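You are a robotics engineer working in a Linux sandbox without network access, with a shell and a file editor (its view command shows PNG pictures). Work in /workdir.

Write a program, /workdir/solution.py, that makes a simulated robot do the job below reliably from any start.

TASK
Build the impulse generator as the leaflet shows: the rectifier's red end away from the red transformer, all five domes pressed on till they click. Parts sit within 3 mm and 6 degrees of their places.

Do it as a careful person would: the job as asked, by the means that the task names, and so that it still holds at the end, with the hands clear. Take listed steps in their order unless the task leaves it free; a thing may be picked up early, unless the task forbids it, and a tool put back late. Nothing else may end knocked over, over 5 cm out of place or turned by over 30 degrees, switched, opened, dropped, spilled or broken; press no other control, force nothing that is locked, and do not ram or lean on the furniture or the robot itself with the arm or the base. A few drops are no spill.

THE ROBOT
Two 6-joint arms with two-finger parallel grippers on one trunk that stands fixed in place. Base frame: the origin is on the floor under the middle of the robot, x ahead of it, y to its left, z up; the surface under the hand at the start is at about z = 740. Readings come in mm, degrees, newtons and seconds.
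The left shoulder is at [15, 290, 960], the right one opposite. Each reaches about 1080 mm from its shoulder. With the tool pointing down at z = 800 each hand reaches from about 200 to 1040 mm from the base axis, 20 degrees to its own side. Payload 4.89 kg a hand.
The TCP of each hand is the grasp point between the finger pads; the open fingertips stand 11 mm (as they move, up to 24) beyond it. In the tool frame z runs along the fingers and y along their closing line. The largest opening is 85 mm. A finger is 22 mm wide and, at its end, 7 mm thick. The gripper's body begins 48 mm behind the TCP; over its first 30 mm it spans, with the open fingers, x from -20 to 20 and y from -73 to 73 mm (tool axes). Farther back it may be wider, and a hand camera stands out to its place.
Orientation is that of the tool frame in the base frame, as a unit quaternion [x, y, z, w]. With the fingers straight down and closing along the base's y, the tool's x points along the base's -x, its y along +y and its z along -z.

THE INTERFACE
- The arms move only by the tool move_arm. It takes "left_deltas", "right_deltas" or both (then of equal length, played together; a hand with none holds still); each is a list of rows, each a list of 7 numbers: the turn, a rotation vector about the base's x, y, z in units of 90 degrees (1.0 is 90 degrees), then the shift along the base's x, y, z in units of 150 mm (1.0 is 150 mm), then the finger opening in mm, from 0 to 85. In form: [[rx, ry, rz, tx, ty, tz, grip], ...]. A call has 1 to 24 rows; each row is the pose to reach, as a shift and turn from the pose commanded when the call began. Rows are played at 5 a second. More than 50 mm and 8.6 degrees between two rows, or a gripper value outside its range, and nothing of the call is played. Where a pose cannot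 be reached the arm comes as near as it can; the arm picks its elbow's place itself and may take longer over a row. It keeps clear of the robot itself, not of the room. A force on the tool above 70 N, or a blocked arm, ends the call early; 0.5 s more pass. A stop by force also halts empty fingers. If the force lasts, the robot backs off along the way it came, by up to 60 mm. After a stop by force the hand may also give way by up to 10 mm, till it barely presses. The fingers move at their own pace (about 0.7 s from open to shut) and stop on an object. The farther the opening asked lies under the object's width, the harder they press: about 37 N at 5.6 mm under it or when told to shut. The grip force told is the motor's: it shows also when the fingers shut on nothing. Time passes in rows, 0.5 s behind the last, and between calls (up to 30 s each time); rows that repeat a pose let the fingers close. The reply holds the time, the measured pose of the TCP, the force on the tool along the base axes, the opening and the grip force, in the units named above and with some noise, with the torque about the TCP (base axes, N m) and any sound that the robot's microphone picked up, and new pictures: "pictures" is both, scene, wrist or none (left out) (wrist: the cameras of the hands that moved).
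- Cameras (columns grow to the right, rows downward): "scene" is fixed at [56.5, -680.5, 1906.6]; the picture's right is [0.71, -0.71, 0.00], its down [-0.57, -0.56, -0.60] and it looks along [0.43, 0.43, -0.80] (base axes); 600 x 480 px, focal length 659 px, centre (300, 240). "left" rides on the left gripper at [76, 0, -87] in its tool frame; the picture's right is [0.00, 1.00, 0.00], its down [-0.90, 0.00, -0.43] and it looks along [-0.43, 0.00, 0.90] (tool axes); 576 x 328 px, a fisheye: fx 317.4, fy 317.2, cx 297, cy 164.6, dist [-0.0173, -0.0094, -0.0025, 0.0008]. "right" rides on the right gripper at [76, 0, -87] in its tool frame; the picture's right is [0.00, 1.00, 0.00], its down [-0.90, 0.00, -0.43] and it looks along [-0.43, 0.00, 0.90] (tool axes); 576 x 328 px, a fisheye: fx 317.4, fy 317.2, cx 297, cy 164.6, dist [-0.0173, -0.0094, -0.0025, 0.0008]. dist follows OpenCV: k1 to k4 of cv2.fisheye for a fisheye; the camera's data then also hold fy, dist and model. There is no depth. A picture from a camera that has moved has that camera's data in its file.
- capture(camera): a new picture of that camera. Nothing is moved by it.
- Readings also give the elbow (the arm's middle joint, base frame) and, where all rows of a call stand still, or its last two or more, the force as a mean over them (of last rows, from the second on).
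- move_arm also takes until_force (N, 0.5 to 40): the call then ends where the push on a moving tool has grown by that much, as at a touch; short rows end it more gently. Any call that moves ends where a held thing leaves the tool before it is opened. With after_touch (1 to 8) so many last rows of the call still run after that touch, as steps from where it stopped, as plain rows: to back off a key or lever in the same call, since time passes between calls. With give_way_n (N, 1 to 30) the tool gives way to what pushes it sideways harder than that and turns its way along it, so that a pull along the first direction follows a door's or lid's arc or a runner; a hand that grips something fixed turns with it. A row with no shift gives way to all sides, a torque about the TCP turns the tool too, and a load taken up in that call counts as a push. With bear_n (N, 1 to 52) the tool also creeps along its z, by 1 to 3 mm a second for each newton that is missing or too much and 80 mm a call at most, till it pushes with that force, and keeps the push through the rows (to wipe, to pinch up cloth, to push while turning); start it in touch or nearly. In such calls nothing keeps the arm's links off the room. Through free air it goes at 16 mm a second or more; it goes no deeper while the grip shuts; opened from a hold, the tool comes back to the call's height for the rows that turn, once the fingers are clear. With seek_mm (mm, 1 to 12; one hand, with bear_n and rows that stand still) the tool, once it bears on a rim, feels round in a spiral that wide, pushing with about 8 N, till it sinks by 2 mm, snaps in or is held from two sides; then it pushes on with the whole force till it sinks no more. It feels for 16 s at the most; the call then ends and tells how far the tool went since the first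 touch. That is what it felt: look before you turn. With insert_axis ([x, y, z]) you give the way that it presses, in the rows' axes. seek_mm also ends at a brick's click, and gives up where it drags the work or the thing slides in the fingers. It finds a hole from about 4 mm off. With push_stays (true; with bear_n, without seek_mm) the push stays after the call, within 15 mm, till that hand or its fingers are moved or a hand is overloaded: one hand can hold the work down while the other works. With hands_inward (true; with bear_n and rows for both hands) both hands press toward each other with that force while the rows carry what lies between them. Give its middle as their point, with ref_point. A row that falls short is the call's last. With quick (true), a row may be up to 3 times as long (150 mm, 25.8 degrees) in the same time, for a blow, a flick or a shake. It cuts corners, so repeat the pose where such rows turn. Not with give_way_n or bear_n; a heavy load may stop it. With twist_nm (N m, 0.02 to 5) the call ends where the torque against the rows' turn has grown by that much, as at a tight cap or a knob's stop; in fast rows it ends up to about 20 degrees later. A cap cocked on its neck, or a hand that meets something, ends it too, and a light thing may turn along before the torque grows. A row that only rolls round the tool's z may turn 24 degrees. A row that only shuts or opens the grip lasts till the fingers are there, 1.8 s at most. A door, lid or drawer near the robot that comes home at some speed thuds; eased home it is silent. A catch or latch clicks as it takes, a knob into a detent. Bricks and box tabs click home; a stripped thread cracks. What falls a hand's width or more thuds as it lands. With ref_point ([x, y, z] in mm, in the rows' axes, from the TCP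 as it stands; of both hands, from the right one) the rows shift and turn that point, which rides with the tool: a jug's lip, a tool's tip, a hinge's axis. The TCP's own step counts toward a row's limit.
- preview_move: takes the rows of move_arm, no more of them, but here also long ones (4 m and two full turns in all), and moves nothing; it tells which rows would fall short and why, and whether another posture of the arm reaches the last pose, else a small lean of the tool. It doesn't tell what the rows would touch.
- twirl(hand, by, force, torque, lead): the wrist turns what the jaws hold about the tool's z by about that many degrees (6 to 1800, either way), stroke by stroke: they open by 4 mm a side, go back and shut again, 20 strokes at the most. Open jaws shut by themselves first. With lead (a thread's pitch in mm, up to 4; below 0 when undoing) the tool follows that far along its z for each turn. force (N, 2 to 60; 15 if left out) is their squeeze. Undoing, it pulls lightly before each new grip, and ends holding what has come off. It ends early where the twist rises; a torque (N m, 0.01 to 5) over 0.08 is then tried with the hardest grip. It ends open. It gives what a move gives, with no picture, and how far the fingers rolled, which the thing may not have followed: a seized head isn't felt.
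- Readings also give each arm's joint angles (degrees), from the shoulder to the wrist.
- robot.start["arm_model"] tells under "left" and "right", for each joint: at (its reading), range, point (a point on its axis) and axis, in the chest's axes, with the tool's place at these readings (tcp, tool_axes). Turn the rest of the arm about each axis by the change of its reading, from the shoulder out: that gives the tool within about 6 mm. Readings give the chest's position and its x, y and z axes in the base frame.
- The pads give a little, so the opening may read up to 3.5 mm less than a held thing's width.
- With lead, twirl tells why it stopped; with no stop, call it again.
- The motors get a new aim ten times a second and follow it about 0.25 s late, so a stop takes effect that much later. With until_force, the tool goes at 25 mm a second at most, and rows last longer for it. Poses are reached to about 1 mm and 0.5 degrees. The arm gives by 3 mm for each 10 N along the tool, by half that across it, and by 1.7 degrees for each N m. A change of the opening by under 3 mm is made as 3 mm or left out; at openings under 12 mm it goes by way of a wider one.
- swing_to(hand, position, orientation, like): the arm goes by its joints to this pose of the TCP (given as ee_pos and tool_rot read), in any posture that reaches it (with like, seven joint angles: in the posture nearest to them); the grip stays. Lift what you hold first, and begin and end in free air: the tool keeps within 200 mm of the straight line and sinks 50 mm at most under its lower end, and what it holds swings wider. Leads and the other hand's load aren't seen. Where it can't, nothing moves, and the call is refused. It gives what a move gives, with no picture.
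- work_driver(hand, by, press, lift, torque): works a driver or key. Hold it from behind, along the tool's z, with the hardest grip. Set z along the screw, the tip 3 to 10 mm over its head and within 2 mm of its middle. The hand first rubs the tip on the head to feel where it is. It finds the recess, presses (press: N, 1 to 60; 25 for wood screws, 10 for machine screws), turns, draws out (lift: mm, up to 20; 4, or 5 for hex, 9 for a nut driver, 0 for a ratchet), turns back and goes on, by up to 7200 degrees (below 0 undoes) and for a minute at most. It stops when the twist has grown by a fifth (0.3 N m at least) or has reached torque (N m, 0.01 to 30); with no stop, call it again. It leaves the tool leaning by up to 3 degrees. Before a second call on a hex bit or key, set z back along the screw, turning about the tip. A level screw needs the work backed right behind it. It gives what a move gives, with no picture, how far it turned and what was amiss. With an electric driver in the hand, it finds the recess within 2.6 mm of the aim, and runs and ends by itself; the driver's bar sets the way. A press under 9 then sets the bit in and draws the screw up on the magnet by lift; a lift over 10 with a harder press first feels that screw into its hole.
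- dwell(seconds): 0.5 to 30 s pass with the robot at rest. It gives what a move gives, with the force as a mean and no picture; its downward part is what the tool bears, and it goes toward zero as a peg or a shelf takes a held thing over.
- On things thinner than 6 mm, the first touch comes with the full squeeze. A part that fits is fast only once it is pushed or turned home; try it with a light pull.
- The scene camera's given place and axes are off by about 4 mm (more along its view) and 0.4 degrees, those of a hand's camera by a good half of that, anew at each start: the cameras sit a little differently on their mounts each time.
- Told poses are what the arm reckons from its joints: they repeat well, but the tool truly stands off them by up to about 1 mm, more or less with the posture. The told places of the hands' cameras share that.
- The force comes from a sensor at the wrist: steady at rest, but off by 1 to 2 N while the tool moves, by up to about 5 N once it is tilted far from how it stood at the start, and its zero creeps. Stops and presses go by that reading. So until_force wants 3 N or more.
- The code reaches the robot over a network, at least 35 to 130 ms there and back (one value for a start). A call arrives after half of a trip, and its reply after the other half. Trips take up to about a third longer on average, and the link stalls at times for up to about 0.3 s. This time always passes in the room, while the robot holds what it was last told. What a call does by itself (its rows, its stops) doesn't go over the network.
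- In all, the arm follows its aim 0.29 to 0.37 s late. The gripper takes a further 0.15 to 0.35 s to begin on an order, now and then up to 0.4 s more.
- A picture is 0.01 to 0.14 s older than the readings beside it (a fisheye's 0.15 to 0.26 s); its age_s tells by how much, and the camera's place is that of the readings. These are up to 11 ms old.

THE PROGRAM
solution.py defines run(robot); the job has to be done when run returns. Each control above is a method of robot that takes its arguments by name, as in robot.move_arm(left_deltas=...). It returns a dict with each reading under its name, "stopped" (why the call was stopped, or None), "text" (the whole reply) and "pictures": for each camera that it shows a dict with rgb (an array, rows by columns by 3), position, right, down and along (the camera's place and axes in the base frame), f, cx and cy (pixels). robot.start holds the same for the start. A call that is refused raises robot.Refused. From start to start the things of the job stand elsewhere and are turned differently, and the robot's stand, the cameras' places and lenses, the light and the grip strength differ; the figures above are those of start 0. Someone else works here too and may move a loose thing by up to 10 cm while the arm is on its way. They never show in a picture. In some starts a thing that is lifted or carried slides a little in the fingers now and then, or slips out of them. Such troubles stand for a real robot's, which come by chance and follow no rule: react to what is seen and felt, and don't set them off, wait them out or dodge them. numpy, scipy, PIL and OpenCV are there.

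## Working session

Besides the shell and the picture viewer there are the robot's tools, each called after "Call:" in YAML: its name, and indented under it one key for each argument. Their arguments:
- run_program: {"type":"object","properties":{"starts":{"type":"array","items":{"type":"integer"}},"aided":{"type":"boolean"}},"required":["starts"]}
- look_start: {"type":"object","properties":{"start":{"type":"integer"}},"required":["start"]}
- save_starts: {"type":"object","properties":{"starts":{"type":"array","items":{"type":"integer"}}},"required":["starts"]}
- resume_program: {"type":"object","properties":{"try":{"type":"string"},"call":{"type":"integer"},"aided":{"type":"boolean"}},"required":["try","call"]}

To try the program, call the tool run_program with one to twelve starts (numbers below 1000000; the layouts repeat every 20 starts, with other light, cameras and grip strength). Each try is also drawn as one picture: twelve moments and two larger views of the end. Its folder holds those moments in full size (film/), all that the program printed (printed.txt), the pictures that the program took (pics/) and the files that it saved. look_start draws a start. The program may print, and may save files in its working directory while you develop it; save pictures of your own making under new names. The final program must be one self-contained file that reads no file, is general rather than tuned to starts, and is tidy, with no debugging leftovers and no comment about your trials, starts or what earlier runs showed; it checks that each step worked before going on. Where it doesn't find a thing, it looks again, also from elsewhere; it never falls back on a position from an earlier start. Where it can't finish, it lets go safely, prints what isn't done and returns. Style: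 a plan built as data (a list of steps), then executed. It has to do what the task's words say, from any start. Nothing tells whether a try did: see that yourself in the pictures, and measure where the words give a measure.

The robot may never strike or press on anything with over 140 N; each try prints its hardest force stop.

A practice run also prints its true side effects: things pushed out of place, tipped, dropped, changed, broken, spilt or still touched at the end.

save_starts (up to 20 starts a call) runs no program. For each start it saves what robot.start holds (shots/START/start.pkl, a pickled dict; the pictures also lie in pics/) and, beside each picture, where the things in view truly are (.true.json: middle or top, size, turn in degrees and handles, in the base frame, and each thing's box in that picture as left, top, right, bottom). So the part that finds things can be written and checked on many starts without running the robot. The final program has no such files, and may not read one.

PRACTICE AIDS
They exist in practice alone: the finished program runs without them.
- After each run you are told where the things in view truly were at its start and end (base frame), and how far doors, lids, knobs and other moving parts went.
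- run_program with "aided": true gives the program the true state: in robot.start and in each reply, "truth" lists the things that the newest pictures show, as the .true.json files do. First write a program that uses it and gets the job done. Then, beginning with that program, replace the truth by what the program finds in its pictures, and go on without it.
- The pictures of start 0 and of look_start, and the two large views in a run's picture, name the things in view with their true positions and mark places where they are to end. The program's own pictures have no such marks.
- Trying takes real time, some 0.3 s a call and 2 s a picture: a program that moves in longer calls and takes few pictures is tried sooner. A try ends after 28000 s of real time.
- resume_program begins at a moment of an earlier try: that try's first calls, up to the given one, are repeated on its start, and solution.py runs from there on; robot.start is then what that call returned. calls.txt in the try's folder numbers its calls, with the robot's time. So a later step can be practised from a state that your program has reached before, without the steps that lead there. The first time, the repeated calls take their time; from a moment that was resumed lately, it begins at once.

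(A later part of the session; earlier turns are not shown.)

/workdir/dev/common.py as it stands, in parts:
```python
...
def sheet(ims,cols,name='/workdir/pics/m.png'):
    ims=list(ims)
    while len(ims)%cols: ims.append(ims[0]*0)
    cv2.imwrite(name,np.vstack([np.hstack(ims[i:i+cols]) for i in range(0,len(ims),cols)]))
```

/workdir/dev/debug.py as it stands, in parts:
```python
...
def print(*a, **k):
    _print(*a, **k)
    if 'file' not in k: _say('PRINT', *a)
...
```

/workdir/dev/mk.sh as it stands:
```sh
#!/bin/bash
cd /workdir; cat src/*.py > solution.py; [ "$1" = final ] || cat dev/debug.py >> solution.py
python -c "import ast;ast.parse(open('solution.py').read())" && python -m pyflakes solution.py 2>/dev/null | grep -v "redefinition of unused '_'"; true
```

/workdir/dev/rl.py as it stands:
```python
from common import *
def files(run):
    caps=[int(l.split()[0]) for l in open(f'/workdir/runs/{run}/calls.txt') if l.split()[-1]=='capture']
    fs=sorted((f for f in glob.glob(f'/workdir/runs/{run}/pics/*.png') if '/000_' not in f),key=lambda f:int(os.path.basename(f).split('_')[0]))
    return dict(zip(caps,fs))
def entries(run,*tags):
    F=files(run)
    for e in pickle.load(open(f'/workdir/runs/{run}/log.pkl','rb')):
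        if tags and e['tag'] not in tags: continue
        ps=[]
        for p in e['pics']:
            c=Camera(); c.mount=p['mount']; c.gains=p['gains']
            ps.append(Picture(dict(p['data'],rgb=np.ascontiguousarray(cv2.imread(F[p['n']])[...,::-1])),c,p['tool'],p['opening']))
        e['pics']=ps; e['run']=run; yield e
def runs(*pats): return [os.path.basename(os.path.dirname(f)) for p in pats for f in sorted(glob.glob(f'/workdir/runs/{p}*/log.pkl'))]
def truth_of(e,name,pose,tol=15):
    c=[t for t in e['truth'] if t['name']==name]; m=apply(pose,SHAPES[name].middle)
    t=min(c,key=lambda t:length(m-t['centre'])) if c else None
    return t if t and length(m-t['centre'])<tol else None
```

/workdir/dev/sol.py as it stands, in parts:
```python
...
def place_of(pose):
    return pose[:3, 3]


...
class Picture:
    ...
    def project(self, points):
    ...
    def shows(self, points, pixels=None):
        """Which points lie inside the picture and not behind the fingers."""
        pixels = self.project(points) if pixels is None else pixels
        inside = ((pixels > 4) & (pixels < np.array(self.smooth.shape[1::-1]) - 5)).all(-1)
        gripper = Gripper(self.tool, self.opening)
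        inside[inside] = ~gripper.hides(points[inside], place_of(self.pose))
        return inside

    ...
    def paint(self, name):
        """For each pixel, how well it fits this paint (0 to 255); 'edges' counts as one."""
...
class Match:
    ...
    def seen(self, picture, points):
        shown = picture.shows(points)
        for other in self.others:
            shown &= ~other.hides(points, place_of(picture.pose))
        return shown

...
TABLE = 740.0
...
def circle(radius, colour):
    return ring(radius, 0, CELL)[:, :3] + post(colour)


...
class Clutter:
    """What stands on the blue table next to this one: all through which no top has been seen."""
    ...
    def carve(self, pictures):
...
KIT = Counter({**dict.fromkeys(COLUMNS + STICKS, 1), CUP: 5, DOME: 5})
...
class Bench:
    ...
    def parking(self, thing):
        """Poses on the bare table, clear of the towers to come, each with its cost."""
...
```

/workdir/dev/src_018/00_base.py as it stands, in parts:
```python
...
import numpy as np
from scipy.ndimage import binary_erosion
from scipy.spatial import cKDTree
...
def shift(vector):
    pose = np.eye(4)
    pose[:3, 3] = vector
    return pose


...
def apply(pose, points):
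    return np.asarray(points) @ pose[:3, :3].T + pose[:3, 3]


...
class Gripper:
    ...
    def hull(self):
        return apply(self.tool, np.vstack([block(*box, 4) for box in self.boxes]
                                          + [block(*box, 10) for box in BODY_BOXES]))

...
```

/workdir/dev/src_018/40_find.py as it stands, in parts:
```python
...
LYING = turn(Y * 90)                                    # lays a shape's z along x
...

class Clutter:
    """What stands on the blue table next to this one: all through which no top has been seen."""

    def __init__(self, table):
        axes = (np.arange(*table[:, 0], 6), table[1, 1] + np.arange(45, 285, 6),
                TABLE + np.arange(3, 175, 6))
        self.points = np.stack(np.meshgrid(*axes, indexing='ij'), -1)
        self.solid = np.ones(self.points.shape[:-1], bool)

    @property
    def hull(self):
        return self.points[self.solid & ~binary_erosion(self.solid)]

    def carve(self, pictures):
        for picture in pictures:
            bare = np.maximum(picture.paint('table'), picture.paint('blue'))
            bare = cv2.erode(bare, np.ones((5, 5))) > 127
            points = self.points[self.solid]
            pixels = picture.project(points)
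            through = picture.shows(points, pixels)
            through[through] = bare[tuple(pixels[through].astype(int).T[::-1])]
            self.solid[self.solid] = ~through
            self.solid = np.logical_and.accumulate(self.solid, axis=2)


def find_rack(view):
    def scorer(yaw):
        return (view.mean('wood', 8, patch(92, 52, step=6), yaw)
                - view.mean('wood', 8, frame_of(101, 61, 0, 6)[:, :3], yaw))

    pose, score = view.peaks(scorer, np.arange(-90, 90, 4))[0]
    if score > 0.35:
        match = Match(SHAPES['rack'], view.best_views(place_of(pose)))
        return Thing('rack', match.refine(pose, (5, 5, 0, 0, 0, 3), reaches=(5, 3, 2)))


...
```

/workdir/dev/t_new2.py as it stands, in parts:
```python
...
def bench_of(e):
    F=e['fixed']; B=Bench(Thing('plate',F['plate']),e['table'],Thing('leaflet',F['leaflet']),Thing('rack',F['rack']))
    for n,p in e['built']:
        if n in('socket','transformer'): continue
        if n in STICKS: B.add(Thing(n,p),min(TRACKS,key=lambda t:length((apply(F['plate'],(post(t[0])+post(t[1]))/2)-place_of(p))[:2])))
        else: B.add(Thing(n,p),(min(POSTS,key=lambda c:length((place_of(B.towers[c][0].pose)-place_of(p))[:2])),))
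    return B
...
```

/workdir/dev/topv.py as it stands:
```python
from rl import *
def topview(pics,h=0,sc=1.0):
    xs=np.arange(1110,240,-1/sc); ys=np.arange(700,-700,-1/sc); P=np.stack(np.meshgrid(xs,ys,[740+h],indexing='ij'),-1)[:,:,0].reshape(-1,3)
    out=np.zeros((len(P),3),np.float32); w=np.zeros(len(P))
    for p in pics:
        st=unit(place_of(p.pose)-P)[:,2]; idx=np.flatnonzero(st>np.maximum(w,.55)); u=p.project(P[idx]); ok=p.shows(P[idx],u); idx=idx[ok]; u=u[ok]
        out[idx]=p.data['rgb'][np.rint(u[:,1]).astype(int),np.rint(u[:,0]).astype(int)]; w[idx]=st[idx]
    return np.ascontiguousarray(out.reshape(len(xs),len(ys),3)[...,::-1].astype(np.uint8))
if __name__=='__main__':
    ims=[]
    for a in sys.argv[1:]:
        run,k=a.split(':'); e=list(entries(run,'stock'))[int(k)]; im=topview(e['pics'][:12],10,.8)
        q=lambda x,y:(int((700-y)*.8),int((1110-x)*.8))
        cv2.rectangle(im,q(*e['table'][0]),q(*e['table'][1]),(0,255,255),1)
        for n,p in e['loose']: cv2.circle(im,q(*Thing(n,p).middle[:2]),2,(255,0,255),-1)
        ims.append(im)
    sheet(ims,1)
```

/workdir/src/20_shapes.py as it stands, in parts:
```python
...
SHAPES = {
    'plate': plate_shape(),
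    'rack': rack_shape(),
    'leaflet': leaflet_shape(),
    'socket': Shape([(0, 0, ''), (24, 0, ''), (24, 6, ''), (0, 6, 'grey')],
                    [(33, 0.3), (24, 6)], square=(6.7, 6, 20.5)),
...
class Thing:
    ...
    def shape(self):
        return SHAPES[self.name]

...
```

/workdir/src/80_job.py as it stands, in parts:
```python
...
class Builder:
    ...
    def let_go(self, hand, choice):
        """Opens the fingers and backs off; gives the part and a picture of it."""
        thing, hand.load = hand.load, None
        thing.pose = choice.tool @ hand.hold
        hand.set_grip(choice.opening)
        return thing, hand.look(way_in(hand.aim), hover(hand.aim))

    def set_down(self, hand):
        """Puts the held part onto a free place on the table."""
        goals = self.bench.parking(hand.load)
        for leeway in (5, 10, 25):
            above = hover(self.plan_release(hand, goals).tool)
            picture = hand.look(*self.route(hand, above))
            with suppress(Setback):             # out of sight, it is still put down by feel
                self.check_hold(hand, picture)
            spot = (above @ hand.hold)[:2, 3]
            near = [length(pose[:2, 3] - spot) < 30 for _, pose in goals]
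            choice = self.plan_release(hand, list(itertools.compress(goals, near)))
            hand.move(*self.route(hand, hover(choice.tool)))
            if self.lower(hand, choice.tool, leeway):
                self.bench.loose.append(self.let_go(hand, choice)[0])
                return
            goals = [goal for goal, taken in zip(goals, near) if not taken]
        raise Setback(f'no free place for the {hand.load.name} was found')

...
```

View /workdir/pics/m.png

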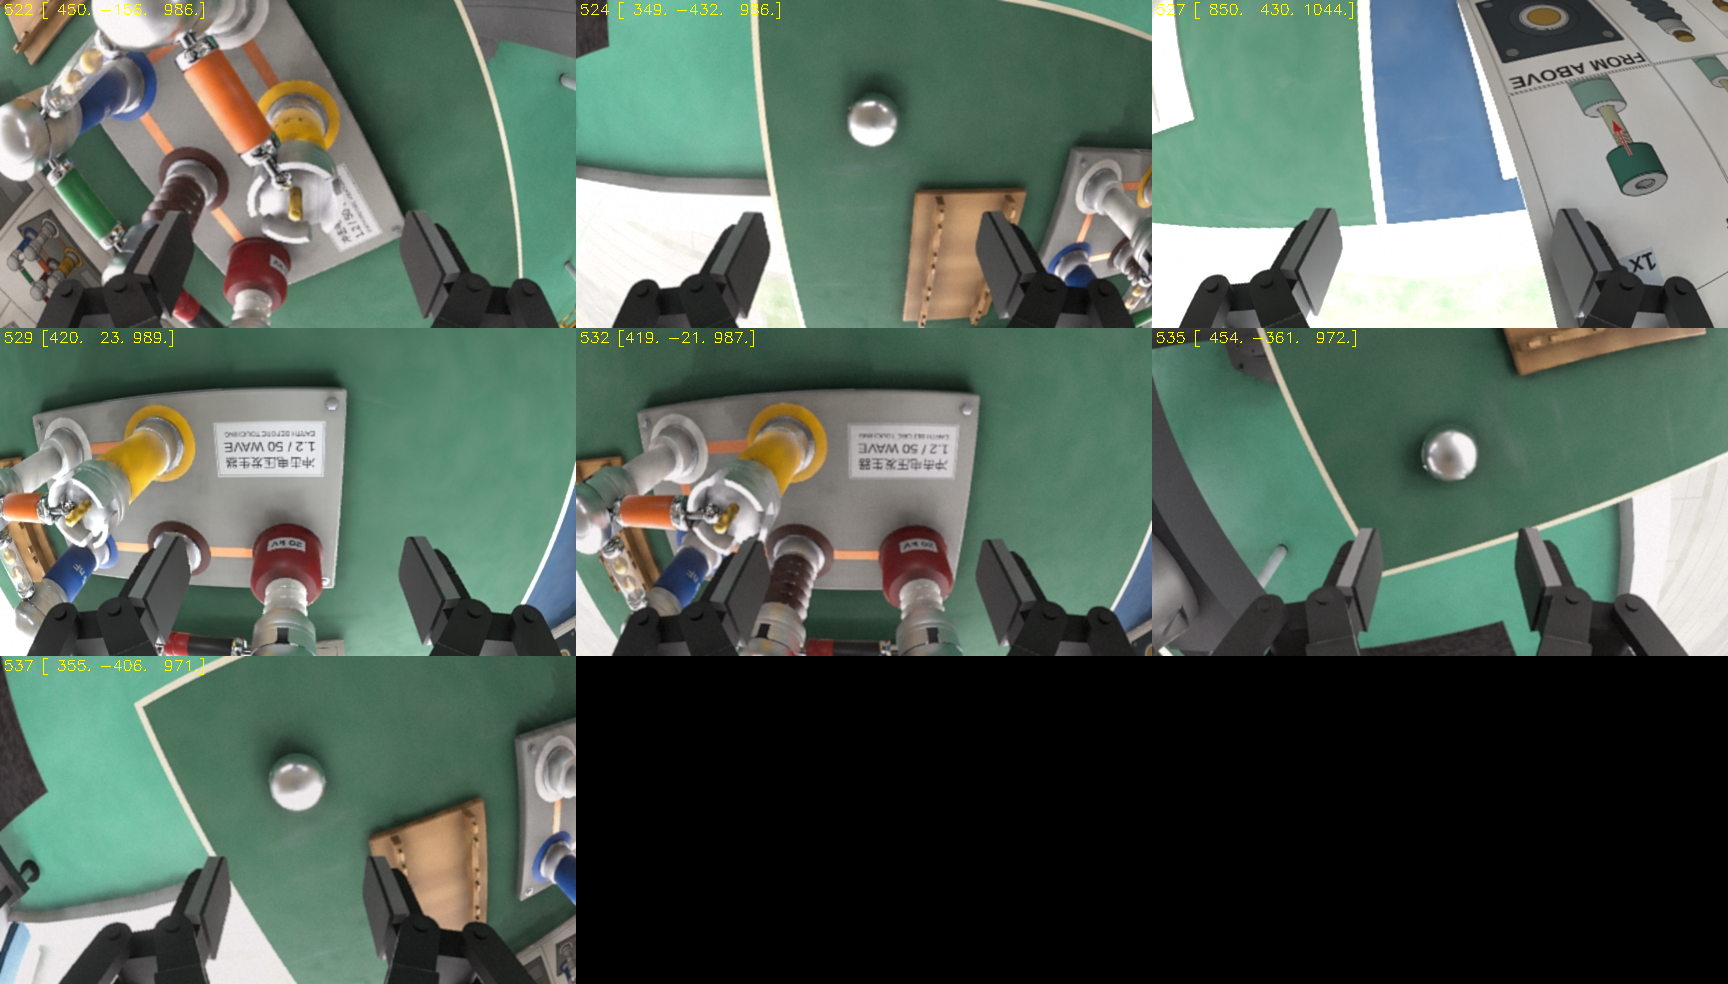

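```bash
cd /workdir/dev && cat > t_clut.py <<'P'
from t_new2 import *
ims=[]
for run in ['019_start205','019_start201','019_start206','018_start219','018_start203','018_start212','019_start208','019_start217']:
    e=next(entries(run,'stock')); B=bench_of(e); T=B.table
    C=Clutter(T); axes=(np.arange(*T[:,0],6),T[1,1]+np.arange(45,285,6),TABLE+np.arange(3,290,6))
    C.points=np.stack(np.meshgrid(*axes,indexing='ij'),-1); C.solid=np.ones(C.points.shape[:-1],bool)
    t0=time.time(); C.carve(e['pics']); H=C.solid.sum(2)*6
    print(run,T.tolist(),place_of(B.leaflet.pose).round(),'%.1fs'%(time.time()-t0))
    sc=.55
    im=topview(e['pics'][:6],0,sc); q=lambda x,y:(int((700-y)*sc),int((1110-x)*sc)); im2=im.copy()
    for (x,y,_),h in zip(C.points[:,:,0].reshape(-1,3),H.ravel()):
        if h: cv2.circle(im2,q(x,y),2,tuple(int(k) for k in cv2.applyColorMap(np.uint8([[h*.88]]),cv2.COLORMAP_JET)[0,0]),-1)
    ims.append(np.hstack([im[:,:230],im2[:,:230]]))
sheet(ims,4)
P
python t_clut.py
```

```text
019_start205 [[330.0, -517.0], [1107.0, 338.0]] [ 760. -129.  740.] 0.9s
019_start201 [[477.0, -568.0], [1107.0, 287.0]] [ 897. -128.  740.] 0.7s
019_start206 [[429.0, -421.0], [1107.0, 437.0]] [857.  81. 740.] 0.7s
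018_start219 [[531.0, -466.0], [1107.0, 386.0]] [952. -91. 740.] 0.6s
018_start203 [[330.0, -568.0], [1107.0, 281.0]] [ 747. -176.  740.] 0.7s
018_start212 [[426.0, -418.0], [1107.0, 434.0]] [837. -11. 740.] 0.6s
019_start208 [[381.0, -568.0], [1107.0, 287.0]] [ 822. -161.  740.] 0.7s
019_start217 [[477.0, -466.0], [1107.0, 386.0]] [894. -16. 740.] 0.6s
```

View /workdir/pics/m.png

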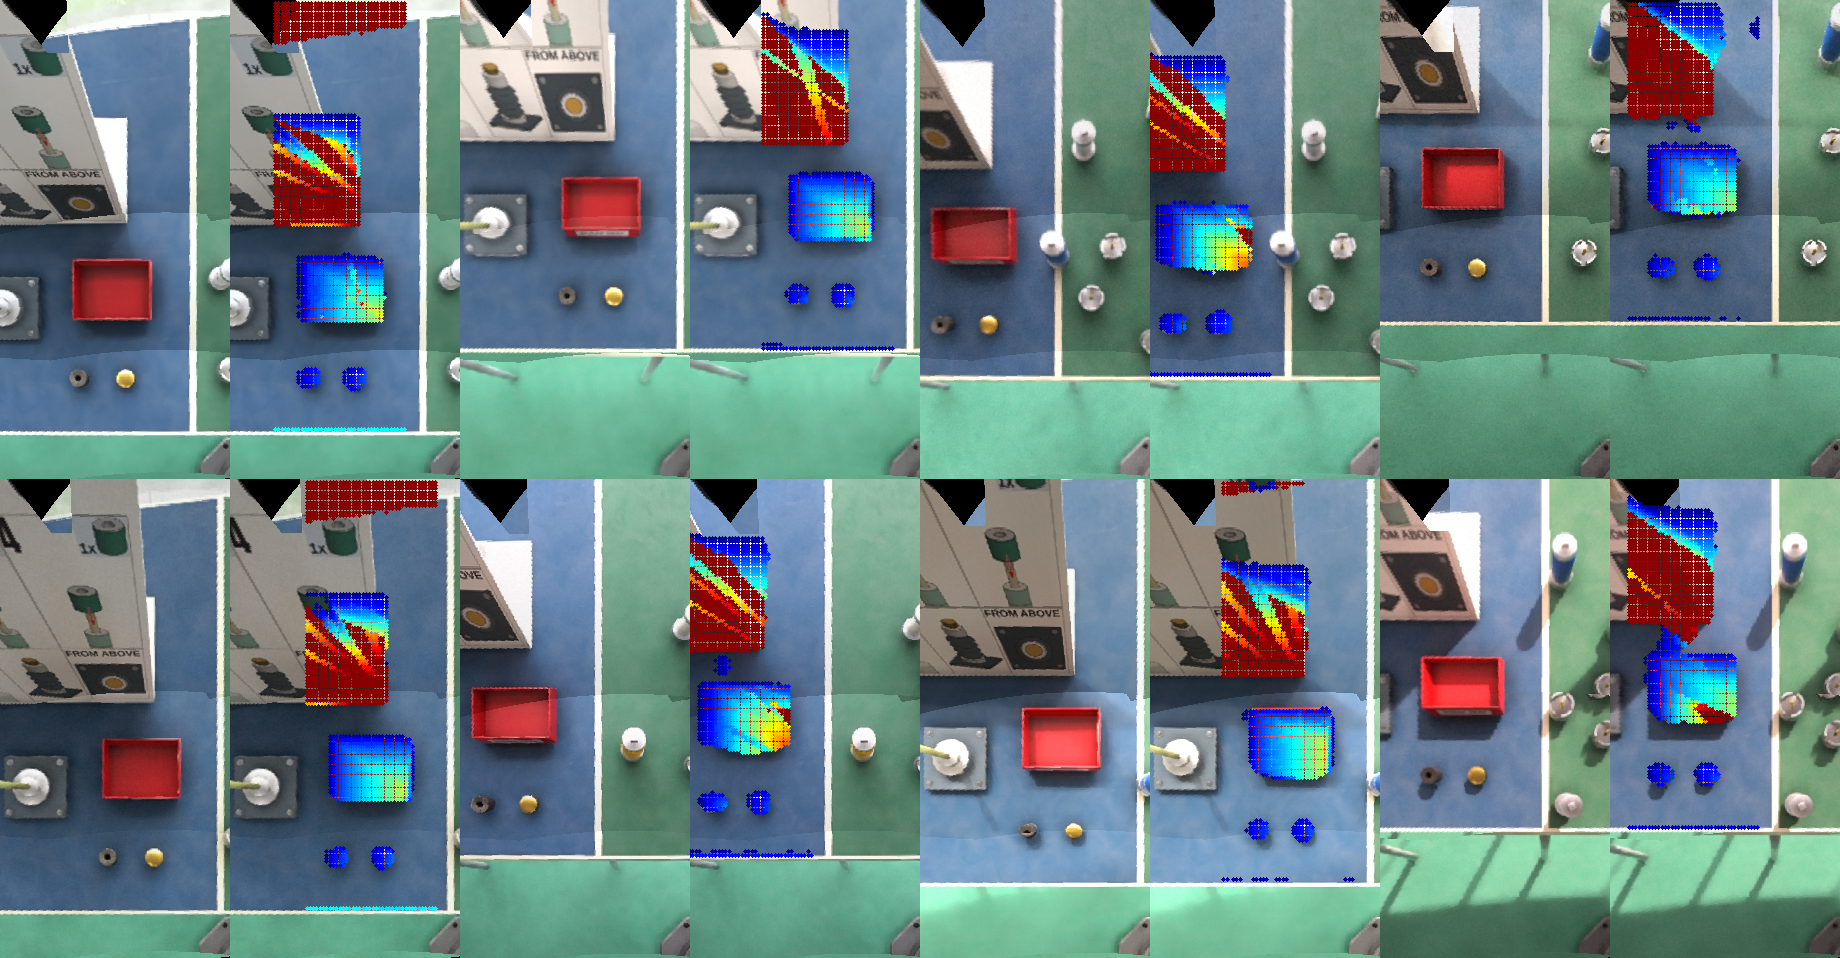

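```bash
cd /workdir && cat > dev/ed.py <<'P'
def sub(f,a,b):
    f='/workdir/src/'+f; s=open(f).read(); assert s.count(a)==1,(f,a,s.count(a)); open(f,'w').write(s.replace(a,b))
P
cd dev && python - <<'P'
from ed import sub
sub('00_base.py','from scipy.ndimage import binary_erosion','from scipy.ndimage import binary_dilation, binary_erosion')
s=open('/workdir/src/40_find.py').read()
a=s.index('class Clutter'); b=s.index('def find_rack')
s=s[:a]+'''class Clutter:
    """What stands on the blue table next to this one: all through which no top has been seen.

    What stands at the back of it, like its leaflet, may overhang and counts as tall all over.
    """

    def __init__(self, table):
        axes = (np.arange(*table[:, 0], 6), table[1, 1] + np.arange(45, 285, 6),
                TABLE + np.arange(3, 285, 6))
        self.points = np.stack(np.meshgrid(*axes, indexing='ij'), -1)
        self.solid = np.ones(self.points.shape[:-1], bool)
        self.back = self.points[..., 0, 0] > table[0, 0] + 350
        self.hull = self.points[self.solid]

    def carve(self, pictures):
        for picture in pictures:
            bare = np.maximum(picture.paint('table'), picture.paint('blue'))
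            bare = cv2.erode(bare, np.ones((5, 5))) > 127
            points = self.points[self.solid]
            pixels = picture.project(points)
            through = picture.shows(points, pixels)
            through[through] = bare[tuple(pixels[through].astype(int).T[::-1])]
            self.solid[self.solid] = ~through
            self.solid = np.logical_and.accumulate(self.solid, axis=2)
        tall = binary_erosion(self.solid[..., 0] & self.back, iterations=3, border_value=1)
        taken = self.solid | binary_dilation(tall, np.ones((3, 3)), 4)[..., None]
        self.hull = self.points[taken & ~binary_erosion(taken)]


'''+s[b:]
open('/workdir/src/40_find.py','w').write(s)
sub('80_job.py','''        """Puts the held part onto a free place on the table."""
        goals = self.bench.parking(hand.load)
''','''        """Puts the held part onto a free place; fingertips that stand out past it land first."""
        goals = [(cost + 2 * gap, shift(Z * gap) @ pose)
                 for cost, pose in self.bench.parking(hand.load) for gap in (0, 5, 10, 15)]
''')
sub('80_job.py','''                self.bench.loose.append(self.let_go(hand, choice)[0])
                return
''','''                thing, _ = self.let_go(hand, choice)
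                thing.pose = shift(Z * (TABLE - thing.hull[:, 2].min())) @ thing.pose
                self.bench.loose.append(thing)
                return
''')
P
cat > t_clut.py <<'P'
from t_new2 import *
ims=[]
for run in ['019_start205','019_start201','019_start206','018_start219','018_start203','018_start212','019_start208','019_start217']:
    e=next(entries(run,'stock')); B=bench_of(e); C=B.clutter; C.carve(e['pics']); c=C.hull; print(run,len(c))
    sc=.55
    im=topview(e['pics'][:6],0,sc); q=lambda x,y:(int((700-y)*sc),int((1110-x)*sc)); im2=im.copy()
    for x,y,z in c[np.argsort(c[:,2])]: cv2.circle(im2,q(x,y),2,tuple(int(k) for k in cv2.applyColorMap(np.uint8([[(z-740)*.88]]),cv2.COLORMAP_JET)[0,0]),-1)
    ims.append(im2[:,:230])
sheet(ims,8)
for n in SHAPES:
    if n in KIT: print(n, SHAPES[n].hull[:,2].min(), apply(LYING,SHAPES[n].hull)[:,2].min())
P
python t_clut.py
```

```text
019_start205 15865
019_start201 10212
019_start206 10947
018_start219 10106
018_start203 15342
018_start212 10973
019_start208 11577
019_start217 11060
support insulator 0.0 -20.184426532062602
blue capacitor 0.0 -20.184426532062602
tail resistor 0.0 -20.184426532062602
yellow capacitor 0.0 -20.184426532062602
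connecting cup 0.0 -20.98510987508234
rectifier stick -45.52184681917014 -8.965752282825711
green resistor -45.52184681917014 -8.965752282825711
spark gap tube -45.52184681917014 -8.965752282825711
orange resistor -45.52184681917014 -8.965752282825711
corona dome 0.0 -20.985314800556367
```

View /workdir/pics/m.png

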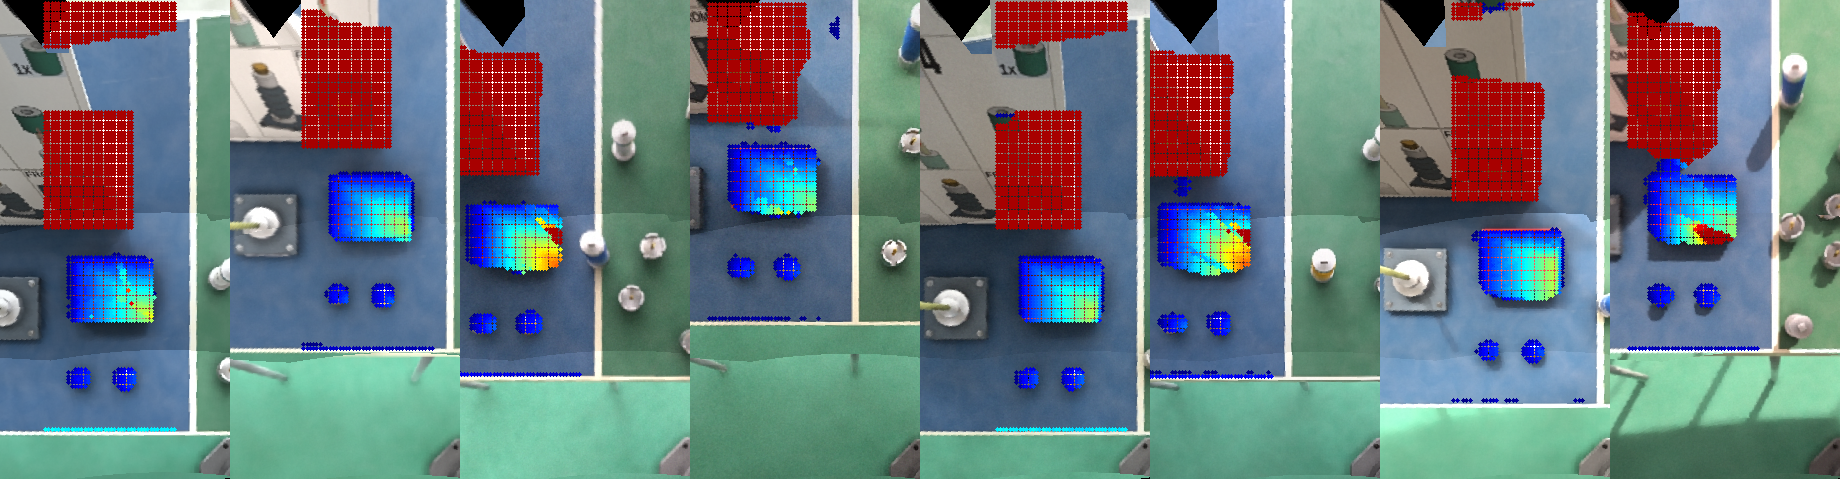

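```bash
cd /workdir/dev && python - <<'P'
from ed import sub
sub('40_find.py','''        self.solid = np.ones(self.points.shape[:-1], bool)
        self.back = self.points[..., 0, 0] > table[0, 0] + 350
        self.hull = self.points[self.solid]
''','''        self.solid = self.points[..., 2] < TABLE + 175
        self.back = self.points[..., 0, 0] > table[0, 0] + 350
        self.carve([])
''')
P
python t_clut.py | head -8; python t_201.py; cd ..; bash dev/mk.sh; rm -rf runs/017_*/pics
```

```text
019_start205 15839
019_start201 10212
019_start206 10639
018_start219 10103
018_start203 15342
018_start212 10645
019_start208 11361
019_start217 10666Traceback (most recent call last):
  File "/workdir/dev/t_201.py", line 3, in <module>
    B=bench_of(e); B.clutter.solid=np.unpackbits(e['clutter'])[:B.clutter.solid.size].reshape(B.clutter.solid.shape)>0
                                   ~~~~~~~~~~~~~~~~~~~~~~~~~~~~~~~~~~~~~~~~~~~~~~~~~~~~~~~~~~^^^^^^^^^^^^^^^^^^^^^^^
ValueError: cannot reshape array of size 121800 into shape (105,40,47)
```

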